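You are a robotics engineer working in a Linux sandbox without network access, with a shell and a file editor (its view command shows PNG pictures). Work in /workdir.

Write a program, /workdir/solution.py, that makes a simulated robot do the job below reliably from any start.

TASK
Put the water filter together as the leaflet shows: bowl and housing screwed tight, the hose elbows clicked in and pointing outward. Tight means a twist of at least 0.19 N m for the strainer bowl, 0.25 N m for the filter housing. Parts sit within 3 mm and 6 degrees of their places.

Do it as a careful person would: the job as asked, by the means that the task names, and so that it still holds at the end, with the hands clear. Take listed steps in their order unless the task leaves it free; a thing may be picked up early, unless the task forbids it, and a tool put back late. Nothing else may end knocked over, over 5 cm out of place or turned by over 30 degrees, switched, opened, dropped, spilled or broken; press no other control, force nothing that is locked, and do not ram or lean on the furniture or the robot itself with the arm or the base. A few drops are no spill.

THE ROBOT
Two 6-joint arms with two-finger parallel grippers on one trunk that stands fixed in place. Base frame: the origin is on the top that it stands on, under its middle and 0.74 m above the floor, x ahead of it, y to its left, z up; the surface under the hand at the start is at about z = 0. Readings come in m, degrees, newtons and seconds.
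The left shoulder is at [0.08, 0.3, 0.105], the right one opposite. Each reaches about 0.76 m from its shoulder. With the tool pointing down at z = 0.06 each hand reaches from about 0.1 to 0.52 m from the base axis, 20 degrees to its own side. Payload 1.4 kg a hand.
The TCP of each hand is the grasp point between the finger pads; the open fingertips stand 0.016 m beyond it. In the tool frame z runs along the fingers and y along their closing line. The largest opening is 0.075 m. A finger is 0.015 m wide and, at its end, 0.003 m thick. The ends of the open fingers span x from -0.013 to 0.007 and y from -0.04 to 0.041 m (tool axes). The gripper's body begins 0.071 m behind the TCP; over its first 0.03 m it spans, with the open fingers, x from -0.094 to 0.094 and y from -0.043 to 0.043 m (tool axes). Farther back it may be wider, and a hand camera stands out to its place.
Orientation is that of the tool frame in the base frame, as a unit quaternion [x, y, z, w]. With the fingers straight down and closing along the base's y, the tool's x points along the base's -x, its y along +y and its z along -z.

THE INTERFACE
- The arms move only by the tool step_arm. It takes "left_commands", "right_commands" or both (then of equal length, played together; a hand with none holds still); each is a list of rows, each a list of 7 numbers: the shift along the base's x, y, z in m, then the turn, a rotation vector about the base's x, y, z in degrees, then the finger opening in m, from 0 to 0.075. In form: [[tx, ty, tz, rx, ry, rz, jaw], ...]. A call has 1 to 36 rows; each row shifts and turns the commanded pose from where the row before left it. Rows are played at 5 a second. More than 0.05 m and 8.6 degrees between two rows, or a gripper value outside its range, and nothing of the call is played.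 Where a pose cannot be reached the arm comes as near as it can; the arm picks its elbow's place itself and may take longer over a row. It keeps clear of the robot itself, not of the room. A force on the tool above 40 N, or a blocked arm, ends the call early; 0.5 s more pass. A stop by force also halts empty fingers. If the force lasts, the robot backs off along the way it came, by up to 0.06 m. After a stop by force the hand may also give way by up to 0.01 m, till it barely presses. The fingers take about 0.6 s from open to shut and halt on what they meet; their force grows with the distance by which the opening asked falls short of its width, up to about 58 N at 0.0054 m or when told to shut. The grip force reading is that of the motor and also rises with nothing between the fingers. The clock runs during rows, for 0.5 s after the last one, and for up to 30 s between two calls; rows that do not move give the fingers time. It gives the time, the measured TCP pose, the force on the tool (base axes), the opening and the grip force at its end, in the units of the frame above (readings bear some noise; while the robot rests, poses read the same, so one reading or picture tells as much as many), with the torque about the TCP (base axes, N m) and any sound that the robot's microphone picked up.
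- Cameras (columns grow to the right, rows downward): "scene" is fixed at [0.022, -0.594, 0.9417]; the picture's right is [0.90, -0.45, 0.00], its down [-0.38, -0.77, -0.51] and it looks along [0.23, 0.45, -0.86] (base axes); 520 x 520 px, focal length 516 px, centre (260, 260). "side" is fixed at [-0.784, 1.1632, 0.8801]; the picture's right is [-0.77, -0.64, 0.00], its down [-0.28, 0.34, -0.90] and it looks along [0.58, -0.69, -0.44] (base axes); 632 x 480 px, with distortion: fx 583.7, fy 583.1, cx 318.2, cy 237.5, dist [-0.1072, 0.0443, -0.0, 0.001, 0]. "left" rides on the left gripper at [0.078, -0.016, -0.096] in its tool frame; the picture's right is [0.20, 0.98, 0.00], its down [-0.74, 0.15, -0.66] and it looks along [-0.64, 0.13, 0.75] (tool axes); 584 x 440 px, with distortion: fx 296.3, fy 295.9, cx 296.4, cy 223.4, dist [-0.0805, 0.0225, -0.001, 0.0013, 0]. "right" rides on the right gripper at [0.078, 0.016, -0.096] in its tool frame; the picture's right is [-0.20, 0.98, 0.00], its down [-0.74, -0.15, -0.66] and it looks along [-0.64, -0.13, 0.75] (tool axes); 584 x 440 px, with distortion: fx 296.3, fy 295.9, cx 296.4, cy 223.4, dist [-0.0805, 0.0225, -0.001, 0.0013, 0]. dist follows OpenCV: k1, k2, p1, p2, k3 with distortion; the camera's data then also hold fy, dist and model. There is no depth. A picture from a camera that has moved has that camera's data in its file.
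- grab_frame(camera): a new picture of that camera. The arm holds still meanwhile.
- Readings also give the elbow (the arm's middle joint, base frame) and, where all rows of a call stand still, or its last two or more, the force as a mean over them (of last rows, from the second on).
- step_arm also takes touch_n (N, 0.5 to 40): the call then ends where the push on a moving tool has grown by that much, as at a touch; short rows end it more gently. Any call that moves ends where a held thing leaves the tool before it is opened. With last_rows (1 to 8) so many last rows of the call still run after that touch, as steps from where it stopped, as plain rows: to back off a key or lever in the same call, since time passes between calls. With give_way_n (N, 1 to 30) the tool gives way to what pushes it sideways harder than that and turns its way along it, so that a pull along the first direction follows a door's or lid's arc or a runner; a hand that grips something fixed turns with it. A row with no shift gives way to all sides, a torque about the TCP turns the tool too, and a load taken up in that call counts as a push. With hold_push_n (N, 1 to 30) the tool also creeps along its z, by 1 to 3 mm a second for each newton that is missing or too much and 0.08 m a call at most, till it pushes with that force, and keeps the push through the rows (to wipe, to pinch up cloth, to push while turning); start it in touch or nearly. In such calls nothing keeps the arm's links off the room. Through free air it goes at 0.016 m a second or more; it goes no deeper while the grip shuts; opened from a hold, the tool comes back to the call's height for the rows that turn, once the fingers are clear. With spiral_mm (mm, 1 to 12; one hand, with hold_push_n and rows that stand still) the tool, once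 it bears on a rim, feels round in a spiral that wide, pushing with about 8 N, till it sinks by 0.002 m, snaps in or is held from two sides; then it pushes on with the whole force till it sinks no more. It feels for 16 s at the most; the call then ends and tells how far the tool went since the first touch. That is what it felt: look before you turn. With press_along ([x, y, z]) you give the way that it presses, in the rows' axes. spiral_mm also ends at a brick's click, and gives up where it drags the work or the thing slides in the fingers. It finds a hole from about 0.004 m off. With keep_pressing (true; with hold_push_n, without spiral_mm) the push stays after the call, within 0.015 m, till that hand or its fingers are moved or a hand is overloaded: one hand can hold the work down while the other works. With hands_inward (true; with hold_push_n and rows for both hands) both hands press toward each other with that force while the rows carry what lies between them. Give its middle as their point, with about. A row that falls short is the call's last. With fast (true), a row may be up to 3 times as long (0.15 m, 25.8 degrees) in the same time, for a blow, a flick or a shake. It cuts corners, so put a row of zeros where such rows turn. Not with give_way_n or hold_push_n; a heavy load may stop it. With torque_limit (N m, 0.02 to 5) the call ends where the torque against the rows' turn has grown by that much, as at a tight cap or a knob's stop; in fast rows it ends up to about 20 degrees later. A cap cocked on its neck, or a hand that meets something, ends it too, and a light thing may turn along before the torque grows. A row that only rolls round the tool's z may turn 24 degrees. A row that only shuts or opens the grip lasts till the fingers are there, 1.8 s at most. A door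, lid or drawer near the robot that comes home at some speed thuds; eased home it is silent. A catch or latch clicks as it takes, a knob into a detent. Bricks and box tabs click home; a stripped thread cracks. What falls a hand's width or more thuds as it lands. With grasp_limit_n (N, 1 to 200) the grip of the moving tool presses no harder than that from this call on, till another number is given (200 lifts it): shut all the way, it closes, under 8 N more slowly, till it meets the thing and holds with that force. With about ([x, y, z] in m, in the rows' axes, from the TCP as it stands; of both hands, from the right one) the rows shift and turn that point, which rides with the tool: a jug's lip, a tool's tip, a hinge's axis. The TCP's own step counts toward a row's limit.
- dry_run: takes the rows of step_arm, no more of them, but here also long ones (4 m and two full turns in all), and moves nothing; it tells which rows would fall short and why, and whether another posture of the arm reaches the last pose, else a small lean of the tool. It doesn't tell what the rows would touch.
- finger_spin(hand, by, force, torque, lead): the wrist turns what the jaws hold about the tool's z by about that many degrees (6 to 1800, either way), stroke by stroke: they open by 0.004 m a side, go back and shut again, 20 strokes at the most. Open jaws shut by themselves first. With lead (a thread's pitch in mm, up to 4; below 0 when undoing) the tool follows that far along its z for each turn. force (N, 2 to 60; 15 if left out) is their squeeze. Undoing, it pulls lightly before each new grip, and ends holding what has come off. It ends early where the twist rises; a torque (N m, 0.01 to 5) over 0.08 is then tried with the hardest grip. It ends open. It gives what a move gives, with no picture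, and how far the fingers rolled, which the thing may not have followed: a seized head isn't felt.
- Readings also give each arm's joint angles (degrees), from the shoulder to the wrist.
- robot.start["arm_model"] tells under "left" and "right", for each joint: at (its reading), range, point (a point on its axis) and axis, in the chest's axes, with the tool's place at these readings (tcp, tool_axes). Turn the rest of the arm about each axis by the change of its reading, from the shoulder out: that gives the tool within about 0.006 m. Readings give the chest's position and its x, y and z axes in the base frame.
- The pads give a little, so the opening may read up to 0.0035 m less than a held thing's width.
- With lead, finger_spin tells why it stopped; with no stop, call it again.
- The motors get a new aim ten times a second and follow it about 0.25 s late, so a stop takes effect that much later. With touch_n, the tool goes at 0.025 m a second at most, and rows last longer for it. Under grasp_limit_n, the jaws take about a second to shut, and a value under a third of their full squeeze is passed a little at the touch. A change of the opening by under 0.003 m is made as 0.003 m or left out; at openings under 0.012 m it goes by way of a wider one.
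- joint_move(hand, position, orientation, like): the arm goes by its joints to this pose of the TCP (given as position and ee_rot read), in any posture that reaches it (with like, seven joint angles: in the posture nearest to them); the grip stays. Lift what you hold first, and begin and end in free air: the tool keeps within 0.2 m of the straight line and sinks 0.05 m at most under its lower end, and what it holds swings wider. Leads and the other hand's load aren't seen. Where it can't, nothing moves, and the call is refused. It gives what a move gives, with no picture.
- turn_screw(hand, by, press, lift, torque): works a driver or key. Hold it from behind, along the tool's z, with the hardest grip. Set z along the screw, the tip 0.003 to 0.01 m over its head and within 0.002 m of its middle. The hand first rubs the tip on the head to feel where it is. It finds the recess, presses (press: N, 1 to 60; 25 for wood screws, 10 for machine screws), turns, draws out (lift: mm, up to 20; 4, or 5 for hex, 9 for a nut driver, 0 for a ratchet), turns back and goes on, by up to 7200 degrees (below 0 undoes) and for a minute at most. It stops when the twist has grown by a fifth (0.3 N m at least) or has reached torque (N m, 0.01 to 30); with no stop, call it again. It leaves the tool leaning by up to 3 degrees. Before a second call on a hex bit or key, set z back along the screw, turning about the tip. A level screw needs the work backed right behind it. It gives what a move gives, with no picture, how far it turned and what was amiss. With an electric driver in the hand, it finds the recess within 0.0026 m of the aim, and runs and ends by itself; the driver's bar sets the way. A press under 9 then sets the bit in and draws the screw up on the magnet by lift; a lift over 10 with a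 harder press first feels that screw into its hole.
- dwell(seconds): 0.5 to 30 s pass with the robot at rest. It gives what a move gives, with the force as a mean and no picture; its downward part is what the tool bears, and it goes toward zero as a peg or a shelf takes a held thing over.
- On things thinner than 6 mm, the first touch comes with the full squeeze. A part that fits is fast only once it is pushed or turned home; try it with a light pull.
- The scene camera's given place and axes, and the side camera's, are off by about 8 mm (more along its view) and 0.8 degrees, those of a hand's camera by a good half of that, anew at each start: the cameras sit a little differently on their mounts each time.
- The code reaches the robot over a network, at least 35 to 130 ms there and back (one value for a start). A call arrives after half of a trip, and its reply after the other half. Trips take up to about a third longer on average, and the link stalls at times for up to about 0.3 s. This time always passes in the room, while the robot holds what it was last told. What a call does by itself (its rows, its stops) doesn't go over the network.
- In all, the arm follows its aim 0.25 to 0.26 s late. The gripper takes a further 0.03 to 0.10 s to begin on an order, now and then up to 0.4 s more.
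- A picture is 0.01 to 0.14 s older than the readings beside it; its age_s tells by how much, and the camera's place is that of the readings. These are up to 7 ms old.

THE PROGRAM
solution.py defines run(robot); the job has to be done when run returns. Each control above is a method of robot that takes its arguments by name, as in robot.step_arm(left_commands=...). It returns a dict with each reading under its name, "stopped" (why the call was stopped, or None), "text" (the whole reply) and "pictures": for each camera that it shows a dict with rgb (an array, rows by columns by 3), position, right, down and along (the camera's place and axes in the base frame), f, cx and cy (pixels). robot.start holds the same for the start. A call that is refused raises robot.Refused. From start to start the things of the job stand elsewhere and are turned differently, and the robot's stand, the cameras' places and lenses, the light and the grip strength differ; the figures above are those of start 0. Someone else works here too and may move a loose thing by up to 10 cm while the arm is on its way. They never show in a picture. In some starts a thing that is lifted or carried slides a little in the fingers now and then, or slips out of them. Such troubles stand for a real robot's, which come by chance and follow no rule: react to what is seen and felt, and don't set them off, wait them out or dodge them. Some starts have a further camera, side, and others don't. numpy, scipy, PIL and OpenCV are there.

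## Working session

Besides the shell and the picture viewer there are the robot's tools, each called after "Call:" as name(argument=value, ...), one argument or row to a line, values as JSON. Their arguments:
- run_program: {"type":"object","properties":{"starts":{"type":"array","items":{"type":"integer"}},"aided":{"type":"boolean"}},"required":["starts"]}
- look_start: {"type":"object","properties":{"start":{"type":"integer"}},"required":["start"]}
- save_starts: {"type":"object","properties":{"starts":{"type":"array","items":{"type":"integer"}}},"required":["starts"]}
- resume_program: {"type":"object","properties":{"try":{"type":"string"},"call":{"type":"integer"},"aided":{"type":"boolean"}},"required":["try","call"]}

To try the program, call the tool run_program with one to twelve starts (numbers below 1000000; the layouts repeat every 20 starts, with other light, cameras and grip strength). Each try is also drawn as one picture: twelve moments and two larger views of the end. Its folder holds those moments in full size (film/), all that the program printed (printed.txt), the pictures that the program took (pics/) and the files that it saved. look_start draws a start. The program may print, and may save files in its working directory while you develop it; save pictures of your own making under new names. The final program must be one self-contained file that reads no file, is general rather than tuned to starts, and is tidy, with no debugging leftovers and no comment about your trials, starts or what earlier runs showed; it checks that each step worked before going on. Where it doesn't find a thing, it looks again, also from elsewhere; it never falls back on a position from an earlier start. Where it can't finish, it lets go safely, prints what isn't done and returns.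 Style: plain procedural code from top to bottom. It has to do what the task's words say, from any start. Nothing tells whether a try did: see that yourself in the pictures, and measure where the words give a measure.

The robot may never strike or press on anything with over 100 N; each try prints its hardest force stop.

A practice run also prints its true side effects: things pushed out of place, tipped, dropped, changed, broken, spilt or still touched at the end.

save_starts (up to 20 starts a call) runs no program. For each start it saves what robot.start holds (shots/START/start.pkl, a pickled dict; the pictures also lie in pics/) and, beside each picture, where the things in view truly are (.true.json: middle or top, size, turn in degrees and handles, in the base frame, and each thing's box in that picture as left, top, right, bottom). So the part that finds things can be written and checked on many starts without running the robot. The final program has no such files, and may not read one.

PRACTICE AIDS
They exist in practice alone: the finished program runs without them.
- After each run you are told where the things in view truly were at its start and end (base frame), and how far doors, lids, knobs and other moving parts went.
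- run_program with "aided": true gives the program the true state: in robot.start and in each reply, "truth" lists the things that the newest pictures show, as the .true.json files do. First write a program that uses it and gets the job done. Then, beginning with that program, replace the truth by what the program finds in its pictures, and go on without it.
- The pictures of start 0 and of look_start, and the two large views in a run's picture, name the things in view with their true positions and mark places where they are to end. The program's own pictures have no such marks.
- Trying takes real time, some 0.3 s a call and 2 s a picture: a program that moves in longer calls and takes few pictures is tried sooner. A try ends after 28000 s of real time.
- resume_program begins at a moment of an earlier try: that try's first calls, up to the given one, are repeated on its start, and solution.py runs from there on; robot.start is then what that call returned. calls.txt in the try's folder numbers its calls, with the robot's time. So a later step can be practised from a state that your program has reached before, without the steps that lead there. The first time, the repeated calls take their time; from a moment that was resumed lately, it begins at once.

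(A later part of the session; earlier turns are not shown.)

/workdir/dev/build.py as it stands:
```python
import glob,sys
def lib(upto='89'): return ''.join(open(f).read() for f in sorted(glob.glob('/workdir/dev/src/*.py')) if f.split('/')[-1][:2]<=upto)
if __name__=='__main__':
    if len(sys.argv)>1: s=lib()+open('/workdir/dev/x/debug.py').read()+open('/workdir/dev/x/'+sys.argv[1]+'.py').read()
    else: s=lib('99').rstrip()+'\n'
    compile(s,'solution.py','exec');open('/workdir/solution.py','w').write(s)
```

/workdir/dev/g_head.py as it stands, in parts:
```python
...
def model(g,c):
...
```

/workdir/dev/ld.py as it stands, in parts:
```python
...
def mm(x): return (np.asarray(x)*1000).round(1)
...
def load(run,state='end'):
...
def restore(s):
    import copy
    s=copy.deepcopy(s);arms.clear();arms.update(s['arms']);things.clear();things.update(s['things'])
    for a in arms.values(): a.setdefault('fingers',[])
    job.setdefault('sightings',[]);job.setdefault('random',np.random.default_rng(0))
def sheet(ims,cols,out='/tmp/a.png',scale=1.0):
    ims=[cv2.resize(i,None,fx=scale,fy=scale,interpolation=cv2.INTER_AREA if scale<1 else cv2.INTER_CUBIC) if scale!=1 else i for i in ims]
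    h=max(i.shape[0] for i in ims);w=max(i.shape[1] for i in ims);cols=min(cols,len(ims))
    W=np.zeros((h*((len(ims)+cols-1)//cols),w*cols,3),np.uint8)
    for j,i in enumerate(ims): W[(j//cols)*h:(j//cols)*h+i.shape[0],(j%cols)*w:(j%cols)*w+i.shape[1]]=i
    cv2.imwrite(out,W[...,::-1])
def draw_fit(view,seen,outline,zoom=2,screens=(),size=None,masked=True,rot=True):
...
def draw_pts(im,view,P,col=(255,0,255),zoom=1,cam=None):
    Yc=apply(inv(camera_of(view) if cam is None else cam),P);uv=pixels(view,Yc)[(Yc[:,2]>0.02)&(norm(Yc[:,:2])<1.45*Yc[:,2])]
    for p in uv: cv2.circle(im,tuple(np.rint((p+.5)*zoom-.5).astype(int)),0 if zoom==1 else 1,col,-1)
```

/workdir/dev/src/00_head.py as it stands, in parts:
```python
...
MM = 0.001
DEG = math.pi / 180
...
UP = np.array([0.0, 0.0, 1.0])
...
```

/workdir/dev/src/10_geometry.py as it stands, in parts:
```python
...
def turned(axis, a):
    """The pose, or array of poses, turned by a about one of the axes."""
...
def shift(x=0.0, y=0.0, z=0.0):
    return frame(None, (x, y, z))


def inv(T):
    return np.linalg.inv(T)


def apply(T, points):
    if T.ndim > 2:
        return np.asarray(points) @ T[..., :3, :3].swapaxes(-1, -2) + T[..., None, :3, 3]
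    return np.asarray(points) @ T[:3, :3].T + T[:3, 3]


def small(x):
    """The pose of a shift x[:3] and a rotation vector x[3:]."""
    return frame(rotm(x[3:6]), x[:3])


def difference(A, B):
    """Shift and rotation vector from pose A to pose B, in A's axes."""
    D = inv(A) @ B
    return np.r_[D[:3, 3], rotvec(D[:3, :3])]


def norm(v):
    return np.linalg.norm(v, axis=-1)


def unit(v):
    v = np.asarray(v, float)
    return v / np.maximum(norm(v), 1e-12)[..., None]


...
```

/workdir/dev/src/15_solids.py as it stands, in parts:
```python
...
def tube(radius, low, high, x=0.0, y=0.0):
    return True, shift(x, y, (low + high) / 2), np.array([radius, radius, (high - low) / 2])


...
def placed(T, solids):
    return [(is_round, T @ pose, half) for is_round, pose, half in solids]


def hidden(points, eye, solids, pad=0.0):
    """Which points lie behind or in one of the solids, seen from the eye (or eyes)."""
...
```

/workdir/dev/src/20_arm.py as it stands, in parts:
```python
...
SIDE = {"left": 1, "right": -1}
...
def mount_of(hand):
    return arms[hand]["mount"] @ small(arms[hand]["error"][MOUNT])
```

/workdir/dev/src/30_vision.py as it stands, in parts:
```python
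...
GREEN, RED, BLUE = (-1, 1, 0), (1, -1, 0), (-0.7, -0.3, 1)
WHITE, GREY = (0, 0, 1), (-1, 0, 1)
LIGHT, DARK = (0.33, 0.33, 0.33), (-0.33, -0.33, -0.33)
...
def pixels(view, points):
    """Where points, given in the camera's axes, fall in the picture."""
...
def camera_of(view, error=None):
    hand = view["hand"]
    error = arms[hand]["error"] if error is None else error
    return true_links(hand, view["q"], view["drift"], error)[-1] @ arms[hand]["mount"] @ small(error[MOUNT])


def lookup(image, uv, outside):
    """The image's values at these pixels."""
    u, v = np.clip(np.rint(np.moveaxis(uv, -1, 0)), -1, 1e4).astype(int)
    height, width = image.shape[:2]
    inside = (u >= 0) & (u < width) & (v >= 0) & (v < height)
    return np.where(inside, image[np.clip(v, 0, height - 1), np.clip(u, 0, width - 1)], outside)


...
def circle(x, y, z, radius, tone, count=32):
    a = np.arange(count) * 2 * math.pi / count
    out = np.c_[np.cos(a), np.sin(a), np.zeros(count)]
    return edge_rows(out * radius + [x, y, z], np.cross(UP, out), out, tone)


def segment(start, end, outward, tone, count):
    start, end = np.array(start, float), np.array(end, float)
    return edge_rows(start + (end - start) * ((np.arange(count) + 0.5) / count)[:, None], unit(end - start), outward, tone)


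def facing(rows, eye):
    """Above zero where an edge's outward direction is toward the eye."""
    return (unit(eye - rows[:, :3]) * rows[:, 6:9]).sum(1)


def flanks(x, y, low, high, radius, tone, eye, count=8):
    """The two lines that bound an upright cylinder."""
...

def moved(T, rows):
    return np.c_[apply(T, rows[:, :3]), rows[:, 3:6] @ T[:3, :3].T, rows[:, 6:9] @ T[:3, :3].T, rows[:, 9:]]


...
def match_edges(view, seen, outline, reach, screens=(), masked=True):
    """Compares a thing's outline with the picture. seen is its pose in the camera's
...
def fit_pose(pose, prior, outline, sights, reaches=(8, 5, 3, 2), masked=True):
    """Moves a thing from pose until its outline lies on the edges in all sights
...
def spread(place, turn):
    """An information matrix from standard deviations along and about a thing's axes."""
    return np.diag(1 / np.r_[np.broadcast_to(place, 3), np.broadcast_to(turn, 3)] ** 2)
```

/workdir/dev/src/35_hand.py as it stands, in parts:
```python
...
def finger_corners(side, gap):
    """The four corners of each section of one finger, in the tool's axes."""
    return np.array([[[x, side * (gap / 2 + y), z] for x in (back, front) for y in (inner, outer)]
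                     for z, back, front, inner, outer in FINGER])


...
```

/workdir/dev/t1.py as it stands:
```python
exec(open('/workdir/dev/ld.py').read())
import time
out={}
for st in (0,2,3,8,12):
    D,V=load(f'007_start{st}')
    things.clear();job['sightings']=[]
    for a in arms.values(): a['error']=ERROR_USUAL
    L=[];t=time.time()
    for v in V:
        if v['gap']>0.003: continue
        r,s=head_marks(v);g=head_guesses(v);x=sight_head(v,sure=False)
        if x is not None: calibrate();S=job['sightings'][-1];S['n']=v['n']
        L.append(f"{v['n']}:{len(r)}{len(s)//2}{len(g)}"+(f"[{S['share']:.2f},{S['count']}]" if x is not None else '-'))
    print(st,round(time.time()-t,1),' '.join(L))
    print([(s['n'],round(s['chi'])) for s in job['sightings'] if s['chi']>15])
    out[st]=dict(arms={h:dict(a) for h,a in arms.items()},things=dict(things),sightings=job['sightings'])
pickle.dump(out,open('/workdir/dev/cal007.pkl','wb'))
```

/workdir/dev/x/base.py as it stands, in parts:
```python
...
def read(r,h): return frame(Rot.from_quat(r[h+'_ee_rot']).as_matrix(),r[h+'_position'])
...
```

View /tmp/a.png

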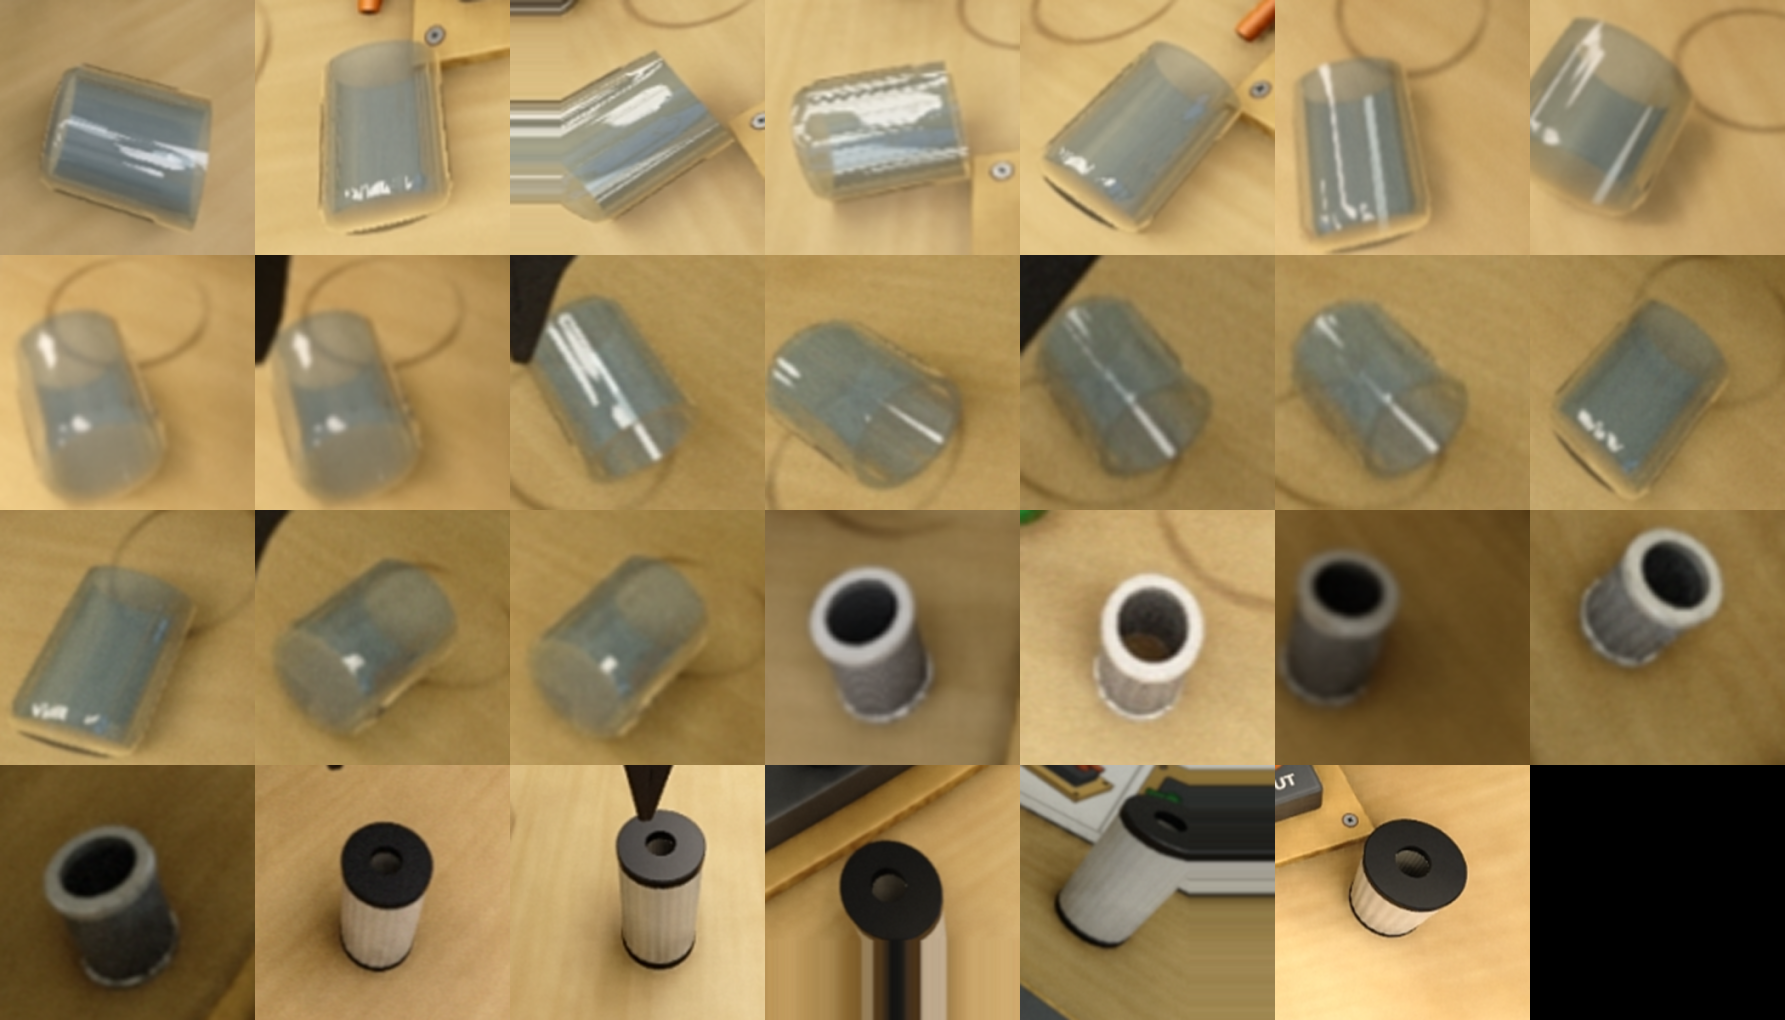

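```bash
cd /workdir/dev; python3 - <<'E'
s=open('src/30_vision.py').read()
a=s.index('def moved(')
s=s[:a]+'''def lathe(profile, tone, eye, spacing=0.003):
    """The silhouette of a convex round thing. profile lists radius and height from its
    bottom to its top; an end is left out where the radius is given as negative."""
    profile = np.array(profile, float)
    radii, heights = abs(profile[:, 0]), profile[:, 1]
    faces = np.vstack([[0, -1], unit(np.c_[np.diff(heights), -np.diff(radii)]), [0, 1]])
    rows = []
    for k, (radius, z) in enumerate(zip(radii, heights)):
        if profile[k, 0] > 0:
            ring = circle(0, 0, z, radius, tone, int(np.clip(2 * math.pi * radius / spacing, 20, 56)))
            sight = eye - ring[:, :3]
            below, above = (ring[:, 6:9] * out + UP * up for out, up in faces[k:k + 2])
            ring[:, 6:9] = unit(below + above)
            rows.append(ring[(sight * below).sum(1) * (sight * above).sum(1) < 0])
        if k and z - heights[k - 1] > 0.006:
            rows.append(flanks(0, 0, heights[k - 1], z, (radius + radii[k - 1]) / 2, tone, eye,
                               int(np.clip((z - heights[k - 1]) / spacing, 5, 20))))
    return np.vstack(rows)


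def toward(rows, eye, least=0.15):
    """The edges on the side that is turned to the eye."""
    return rows[facing(rows, eye) > least]


def unhidden(rows, eye, solids):
    return rows[~hidden(rows[:, :3], eye, solids, MM)]


'''+s[a:]
open('src/30_vision.py','w').write(s)
E
cat > gfit.py <<'E'
exec(open('/workdir/dev/ld.py').read())
def geo_fit(sets,model,g,free,prior,reaches=(8,5,3,2,2)):
    """sets: list of [pose, views]; model(g)->outline"""
    for it in range(4):
        for S in sets:
            S[0],_,sh,n=fit_pose(S[0],prior,model(g),[(v,v['C'],()) for v in S[1]],reaches if it==0 else (3,2));S[2:]=[sh,n]
        A=[];b=[]
        for pose,vs,*_ in sets:
            Js=[];rs=[];Gs=[]
            for v in vs:
                seen=inv(v['C'])@pose;eye=inv(seen)[:3,3];rows=model(g)(eye)
                P=apply(seen,rows[:,:3]);keep=(P[:,2]>0.03)&~lookup(v['mask'],pixels(v,P),True)
                off,sl,good,_=match_edges(v,seen,model(g),3 if it<2 else 2)
                if not len(off): continue
                G=[]
                for k in free:
                    r2=model(dict(g,**{k:g[k]+1e-8}))(eye)
                    G.append((sl[:,:3]*(r2[keep,:3]-rows[keep,:3])).sum(1)/1e-8 if len(r2)==len(rows) else np.zeros(len(off)))
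                w=good/np.sqrt(1+(off/0.8)**2);Js.append(sl*w[:,None]);rs.append(off*w);Gs.append(np.array(G).T*w[:,None])
            J,r,G=np.vstack(Js),np.concatenate(rs),np.vstack(Gs);K=np.linalg.inv(J.T@J+prior)
            A.append(G.T@G-G.T@J@K@J.T@G);b.append(G.T@r-G.T@J@K@J.T@r)
        d=np.linalg.solve(sum(A)+np.eye(len(free))*1e6,sum(b))
        for k,x in zip(free,d): g[k]+=x
    print({k:round(float(g[k])*1000,2) for k in free},[(round(S[2],2),S[3]) for S in sets])
    return g
def seen_in(V,p,maxd=0.3):
    L=[]
    for v in V:
        v['C']=camera_of(v);P=apply(inv(v['C']),p)
        if P[2]>0.05 and norm(P)<maxd and not lookup(v['mask'],pixels(v,P)[None],True)[0]: L.append((norm(P),v))
    return [v for d,v in sorted(L,key=lambda x:x[0])]
def truth_of(st,name): return [t for t in {(t['name'],tuple(t['centre'])):t for f in glob.glob(f'/workdir/shots/{st%20}/pics/*.true.json') for t in json.load(open(f))['things']}.values() if t['name']==name]
E
cat > t4.py <<'E'
exec(open('/workdir/dev/gfit.py').read())
m=lambda **k:{a:b/1000 for a,b in k.items()}
D,V=load('008_start0');ims=[]
def show(sets,model,g,n=3,z=2):
    for S in sets:
        for v in S[1][:n]: ims.append(draw_fit(v,inv(v['C'])@S[0],model(g),zoom=z,size=(360,360)))
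def ring(g):
    def f(eye):
        inner=np.vstack([circle(0,0,z,g['ri'],GREEN,48) for z in (0,g['h'])]);near=facing(inner,eye)>0
        return np.vstack([lathe([(g['ro'],0),(g['ro'],g['h'])],RED,eye),inner[near==(inner[:,2]>1e-6)]])
    return f
S=[[shift(.271,-.29,.018),seen_in(V[38:42],[.271,-.29,.02])]];g=geo_fit(S,ring,m(ro=28.5,ri=24,h=4),['ro','ri','h'],spread(3*MM,2*DEG));show(S,ring,g);print(mm(S[0][0][:3,3]))
def hous(g):
    def f(eye):
        rows=[lathe([(g['ro'],0),(g['ro'],g['h']-g['c']),(g['ro']-g['c2'],g['h'])],BLUE,eye)]
        if eye[2]<-0.02: rows.append(circle(0,0,0,g['ri'],DARK))
        return np.vstack(rows)
    return f
for yaw in (-43,47):
    T=shift(.502,-.279,.0285)@turned(Z,yaw*DEG)@turned(Y,90*DEG)@shift(0,0,-.049)
    S=[[T,seen_in(V[44:50],[.502,-.279,.0285])]];g=geo_fit(S,hous,m(ro=28.5,ri=24,h=98,c=4,c2=4),['ro','ri','h','c','c2'],spread(3*MM,2*DEG));print(yaw,mm(apply(S[0][0],[0,0,.049])))
    if S[0][2]>0.7: show(S,hous,g)
def elbow(g):
    def f(eye):
        body,stem=tube(g['rb'],g['z1'],g['z2']),tube(g['rs'],0,g['z1']);A=shift(0,0,g['zs'])@turned(Y,90*DEG);spout=placed(A,[tube(g['rp'],0,g['L'])])[0]
        return np.vstack([unhidden(lathe([(g['rb'],g['z1']),(g['rb'],g['z2']-g['c']),(g['rb']-g['c'],g['z2'])],GREEN,eye,0.002),eye,[stem,spout]),
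          unhidden(lathe([(g['rs']-g['cs'],0),(g['rs'],g['cs']),(-g['rs'],g['z1'])],WHITE,eye,0.002),eye,[body,spout]),
          unhidden(moved(A,lathe([(-g['rp'],0.014),(g['rp'],g['L']-0.003),(g['rt'],g['L'])],GREEN,apply(inv(A),eye),0.002)),eye,[body,stem])])
    return f
g0=m(rb=10.5,z1=20,z2=47,rs=6,zs=37,rp=6,L=37.5,c=2,cs=1.2,rt=5);best=None;vs=seen_in(V[50:56],[.26,.431,.008])
for yaw in range(85,445,90):
  for sgn in (1,-1):
    T=shift(.26,.431,.008)@turned(Z,yaw*DEG)@turned(X,sgn*90*DEG)@shift(-.0135,0,-.0235)
    T,_,sh,n=fit_pose(T,spread(3*MM,8*DEG),elbow(g0),[(v,v['C'],()) for v in vs],(12,8,5,3))
    if best is None or sh>best[0]: best=(sh,T,yaw,sgn)
print(best[0],best[2:]);S=[[best[1],vs]];g=geo_fit(S,elbow,g0,list(g0),spread(3*MM,2*DEG));show(S,elbow,g,4,3);print(S[0][0],mm(apply(S[0][0],[.0135,0,.0235])))
C=pickle.load(open('cal007.pkl','rb'));SG=[];SC=[]
for st in (0,2,3,8,12):
    D,V=load(f'007_start{st}');restore(C[st])
    for name,L,h in(('gauze strainer',SG,.02),('filter cartridge',SC,.04)):
        p=np.array(truth_of(st,name)[0]['centre']);vs=seen_in(V,p,0.28)[:6]
        if len(vs)>1: L.append([shift(*(p-UP*h)),vs])
def gauze(g):
    def f(eye):
        top=circle(0,0,g['h'],g['ro'],WHITE)
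        return np.vstack([top[facing(top,eye)<0],circle(0,0,g['h'],g['ri'],DARK),flanks(0,0,.005,g['h']-.005,g['rm'],GREY,eye),toward(circle(0,0,0,g['ro'],WHITE),eye),toward(circle(0,0,g['h']-g['t'],g['ro'],LIGHT),eye)*([1]*6+[-1,-1,-1,1,1,1])*([1]*6+[-1,-1,-1,1,1,1])])
    return f
g=geo_fit(SG,gauze,m(h=40,ro=13,ri=9.2,rm=12,t=3),['h','ro','ri','rm','t'],spread(3*MM,1*DEG));show(SG,gauze,g,1,4)
def cart(g):
    def f(eye):
        top=circle(0,0,g['h'],g['ro'],DARK,48)
        return np.vstack([top[facing(top,eye)<0],toward(circle(0,0,g['h']-g['t'],g['ro'],DARK,48),eye),flanks(0,0,.008,g['h']-.008,g['rm'],GREY,eye,16),toward(circle(0,0,0,g['ro'],DARK,48),eye),toward(circle(0,0,g['t2'],g['rm'],LIGHT,48),eye)])
    return f
g=geo_fit(SC,cart,m(h=80,ro=19,rm=18,t=3,t2=3),['h','ro','rm','t','t2'],spread(3*MM,1*DEG));show(SC,cart,g,1,3)
sheet(ims,5)
E
python3 t4.py
```

```text
{'ro': 28.5, 'ri': 23.39, 'h': 3.38} [(0.73, 302)]
[ 267.1 -286.2   17.6]
{'ro': 28.43, 'ri': 23.52, 'h': 97.38, 'c': 4.42, 'c2': 3.96} [(0.85, 508)]
-43 [ 498.6 -273.1   27.9]
{'ro': 28.48, 'ri': 22.74, 'h': 98.66, 'c': 3.45, 'c2': 4.46} [(0.09, 54)]
47 [ 500.  -281.2   27.9]
0.7063758389261745 (265, -1)
{'rb': 10.05, 'z1': 19.08, 'z2': 46.71, 'rs': 6.01, 'zs': 36.39, 'rp': 5.23, 'L': 37.73, 'c': 1.78, 'cs': 1.46, 'rt': 4.73} [(0.88, 508)]
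[[-0.0796  0.0077  0.9968  0.2334]
 [-0.9881  0.1313 -0.0799  0.4513]
 [-0.1315 -0.9913 -0.0029  0.0099]
 [ 0.      0.      0.      1.    ]] [255.7 436.    8.1]
{'h': 38.51, 'ro': 12.96, 'ri': 9.25, 'rm': 12.5, 't': 3.35} [(0.98, 172), (0.9, 401)]
{'h': 79.18, 'ro': 18.99, 'rm': 18.23, 't': 4.83, 't2': 6.63} [(0.82, 178), (0.06, 24), (0.87, 470)]
```

View /tmp/a.png

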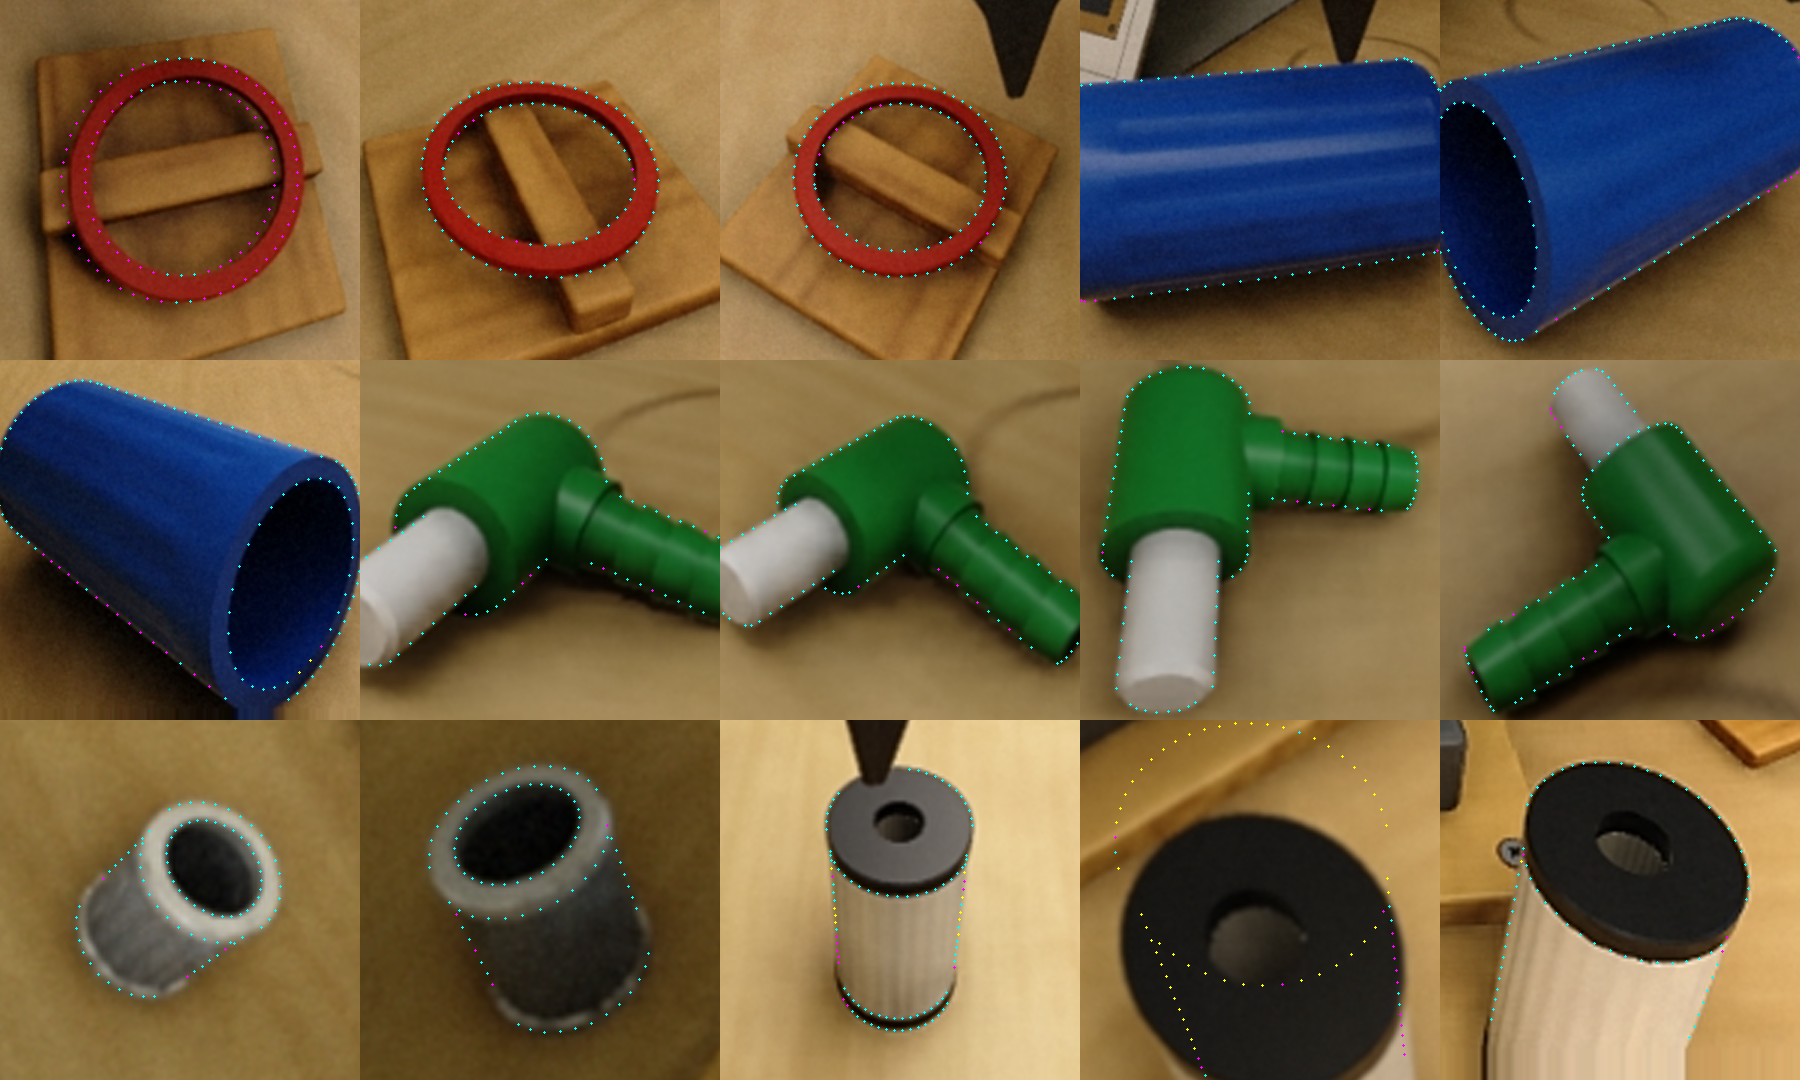

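```bash
cd /workdir/dev; python3 t1.py >/dev/null; cat > t5.py <<'E'
exec(open('/workdir/dev/gfit.py').read())
D,V=load('008_start0');ims=[]
for i in (0,2,3,19,21,23):
    v=V[i];z=3;im=cv2.resize(v['rgb'],None,fx=z,fy=z,interpolation=cv2.INTER_CUBIC);im=(255*(im/255.)**0.55).astype(np.uint8)
    for s in (-1,1):
        c=finger_corners(s,v['gap'])
        for j,col in enumerate([(255,0,0),(0,0,255),(255,255,0),(0,255,0)]):
            P=np.vstack([np.linspace(c[k,j],c[k+1,j],6) for k in range(4)]);draw_pts(im,v,P,col,z,mount_of(v['hand']))
    u=pixels(v,apply(inv(mount_of(v['hand'])),[0,0,0]))*z
    ims.append(cv2.getRectSubPix(im,(900,480),(float(u[0]),float(u[1]+120))))
sheet(ims,2)
E
python3 t5.py
```

```text
(no output)
```

View /tmp/a.png

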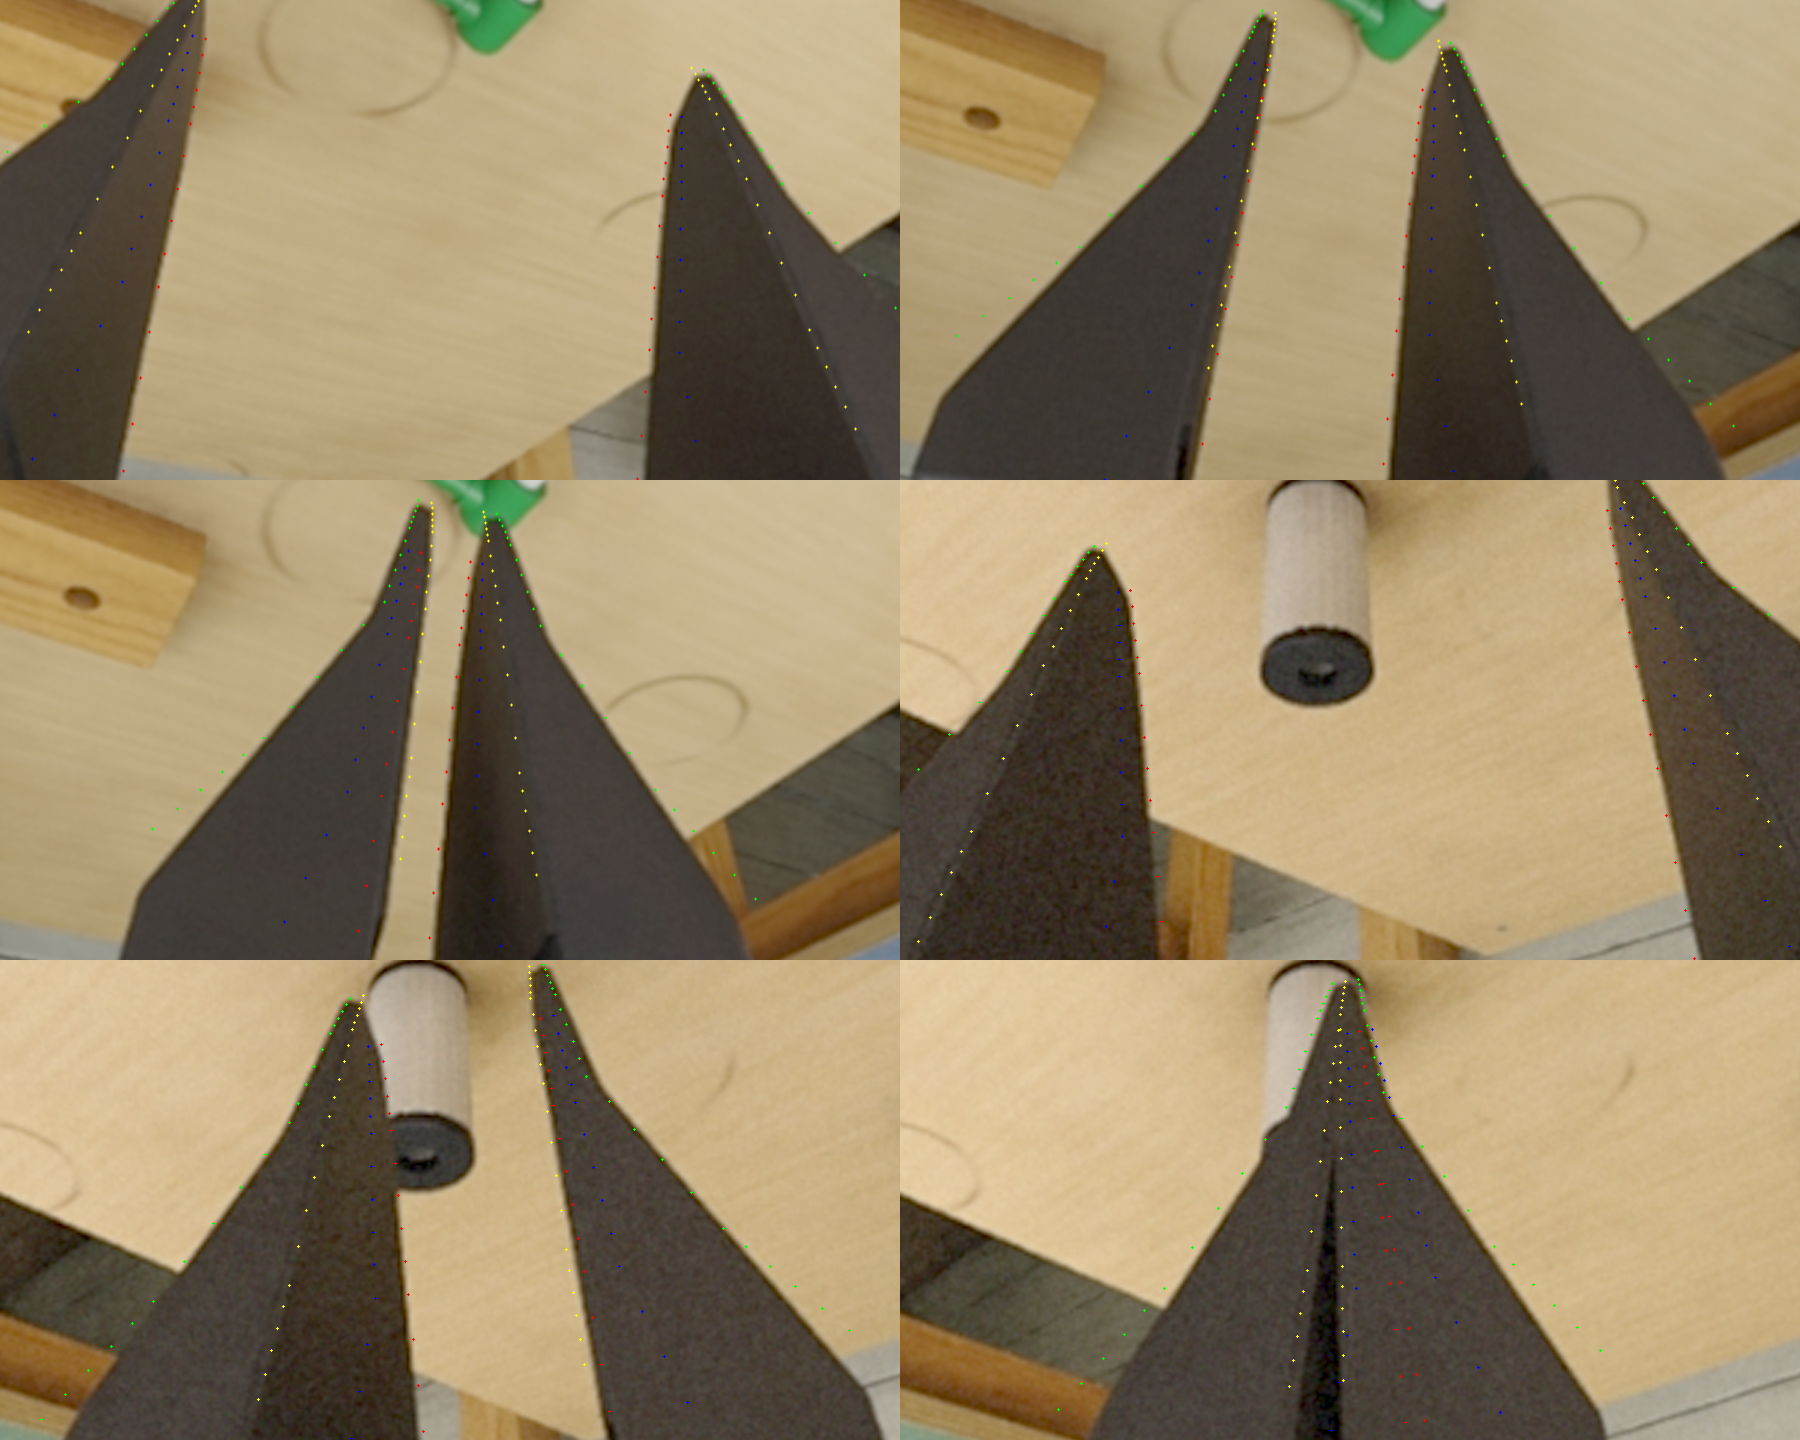

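```bash
cd /workdir/dev; cat > t6.py <<'E'
exec(open('/workdir/dev/gfit.py').read())
C=pickle.load(open('cal007.pkl','rb'));sets=[]
def add(V,name):
    for h in SIDE:
        vs=[v for v in V if v['hand']==h and v['gap']>0.02][:4]
        for v in vs: v['C']=mount_of(h);v['mask']=v['border']
        sets.append((name+h,vs))
for st in (2,3,8,12):
    D,V=load(f'007_start{st}');restore(C[st]);add(V,str(st))
D,V=load('008_start0');add(V,'0')
def fing(g,gap):
    def f(eye):
        R=[]
        for s in(-1,1):
            P=lambda x,y,z:(x,s*(gap/2+y),z)
            R+=[segment(P(.007,g['a0'],.012),P(.007,g['a1'],-.010),(0,s,0),DARK,12),segment(P(.007,g['b0'],-.016),P(g['xb'],g['b1'],-.046),(0,s,0),DARK,12),
                segment(P(.005,.0006,g['zt']),P(.005,.0016,g['zt']),(0,0,1),DARK,3)]
            if gap/2-s*eye[1]>0.008: R.append(segment(P(-.015,g['r0'],.004),P(-.05,g['r1'],-.035),(0,-s,0),DARK,12))
        return np.vstack(R)
    return f
g={k:v/1000 for k,v in dict(a0=2.5,a1=5.5,b0=7,b1=19,xb=7,zt=15,r0=0.5,r1=2).items()};free=list(g)
poses={n:np.eye(4) for n,_ in sets};prior=spread(1*MM,0.15*DEG)
for it in range(7):
    A=0;b=0
    for n,vs in sets:
        Js=[];rs=[];Gs=[]
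        for v in vs:
            seen=inv(v['C'])@poses[n];eye=inv(seen)[:3,3];rows=fing(g,v['gap'])(eye);keep=~lookup(v['mask'],pixels(v,apply(seen,rows[:,:3])),True)
            off,sl,good,_=match_edges(v,seen,fing(g,v['gap']),5 if it<2 else 2)
            G=[(sl[:,:3]*(fing(dict(g,**{k:g[k]+1e-8}),v['gap'])(eye)[keep,:3]-rows[keep,:3])).sum(1)/1e-8 for k in free]
            w=good/np.sqrt(1+(off/(2 if it<3 else 0.6))**2);Js.append(sl*w[:,None]);rs.append(off*w);Gs.append(np.array(G).T*w[:,None])
        J,r,G=np.vstack(Js),np.concatenate(rs),np.vstack(Gs);K=np.linalg.inv(J.T@J+prior);gr=J.T@r-prior@difference(np.eye(4),poses[n])
        A=A+G.T@G-G.T@J@K@J.T@G;b=b+G.T@r-G.T@J@K@gr;poses[n]=(poses[n],K,gr,J.T@G,np.median(abs(r)))
    d=np.linalg.solve(A+np.eye(len(free))*1e5,b)
    for k,x in zip(free,d): g[k]+=x
    for n in poses:
        T,K,gr,JG,e=poses[n];poses[n]=T@small(K@(gr-JG@d))
        if it==6: x=difference(np.eye(4),poses[n]);print(n,mm(x[:3]),np.degrees(x[3:]).round(2),round(e,2))
print({k:round(float(v)*1000,2) for k,v in g.items()})
E
python3 t6.py
```

```text
2left [ 1.6 -0.8 -2.1] [ 0.07 -0.11 -0.02] 0.12
2right [-1.  -0.   0.2] [0.02 0.03 0.12] 0.07
3left [-0.9  0.1  0.1] [-0.03 -0.01 -0.01] 0.14
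3right [-1.1 -0.5  0.2] [ 0.08 -0.02 -0.47] 0.17
8left [-1.1  0.2  0.5] [-0.01  0.05  0.12] 0.08
8right [-1.   0.1 -0.8] [-0.04 -0.01  0.14] 0.13
12left [-1.  -0.1 -0.6] [-0.02 -0.1  -0.07] 0.11
12right [-1.  -0.1 -0.2] [ 0.08  0.02 -0.13] 0.13
0left [-1.   0.2 -0.9] [0.02 0.   0.01] 0.07
0right [-0.9  0.  -0.6] [0.01 0.02 0.05] 0.09
{'a0': 3.27, 'a1': 7.21, 'b0': 9.31, 'b1': 21.62, 'xb': 7.35, 'zt': 17.66, 'r0': 0.16, 'r1': 2.45}
```

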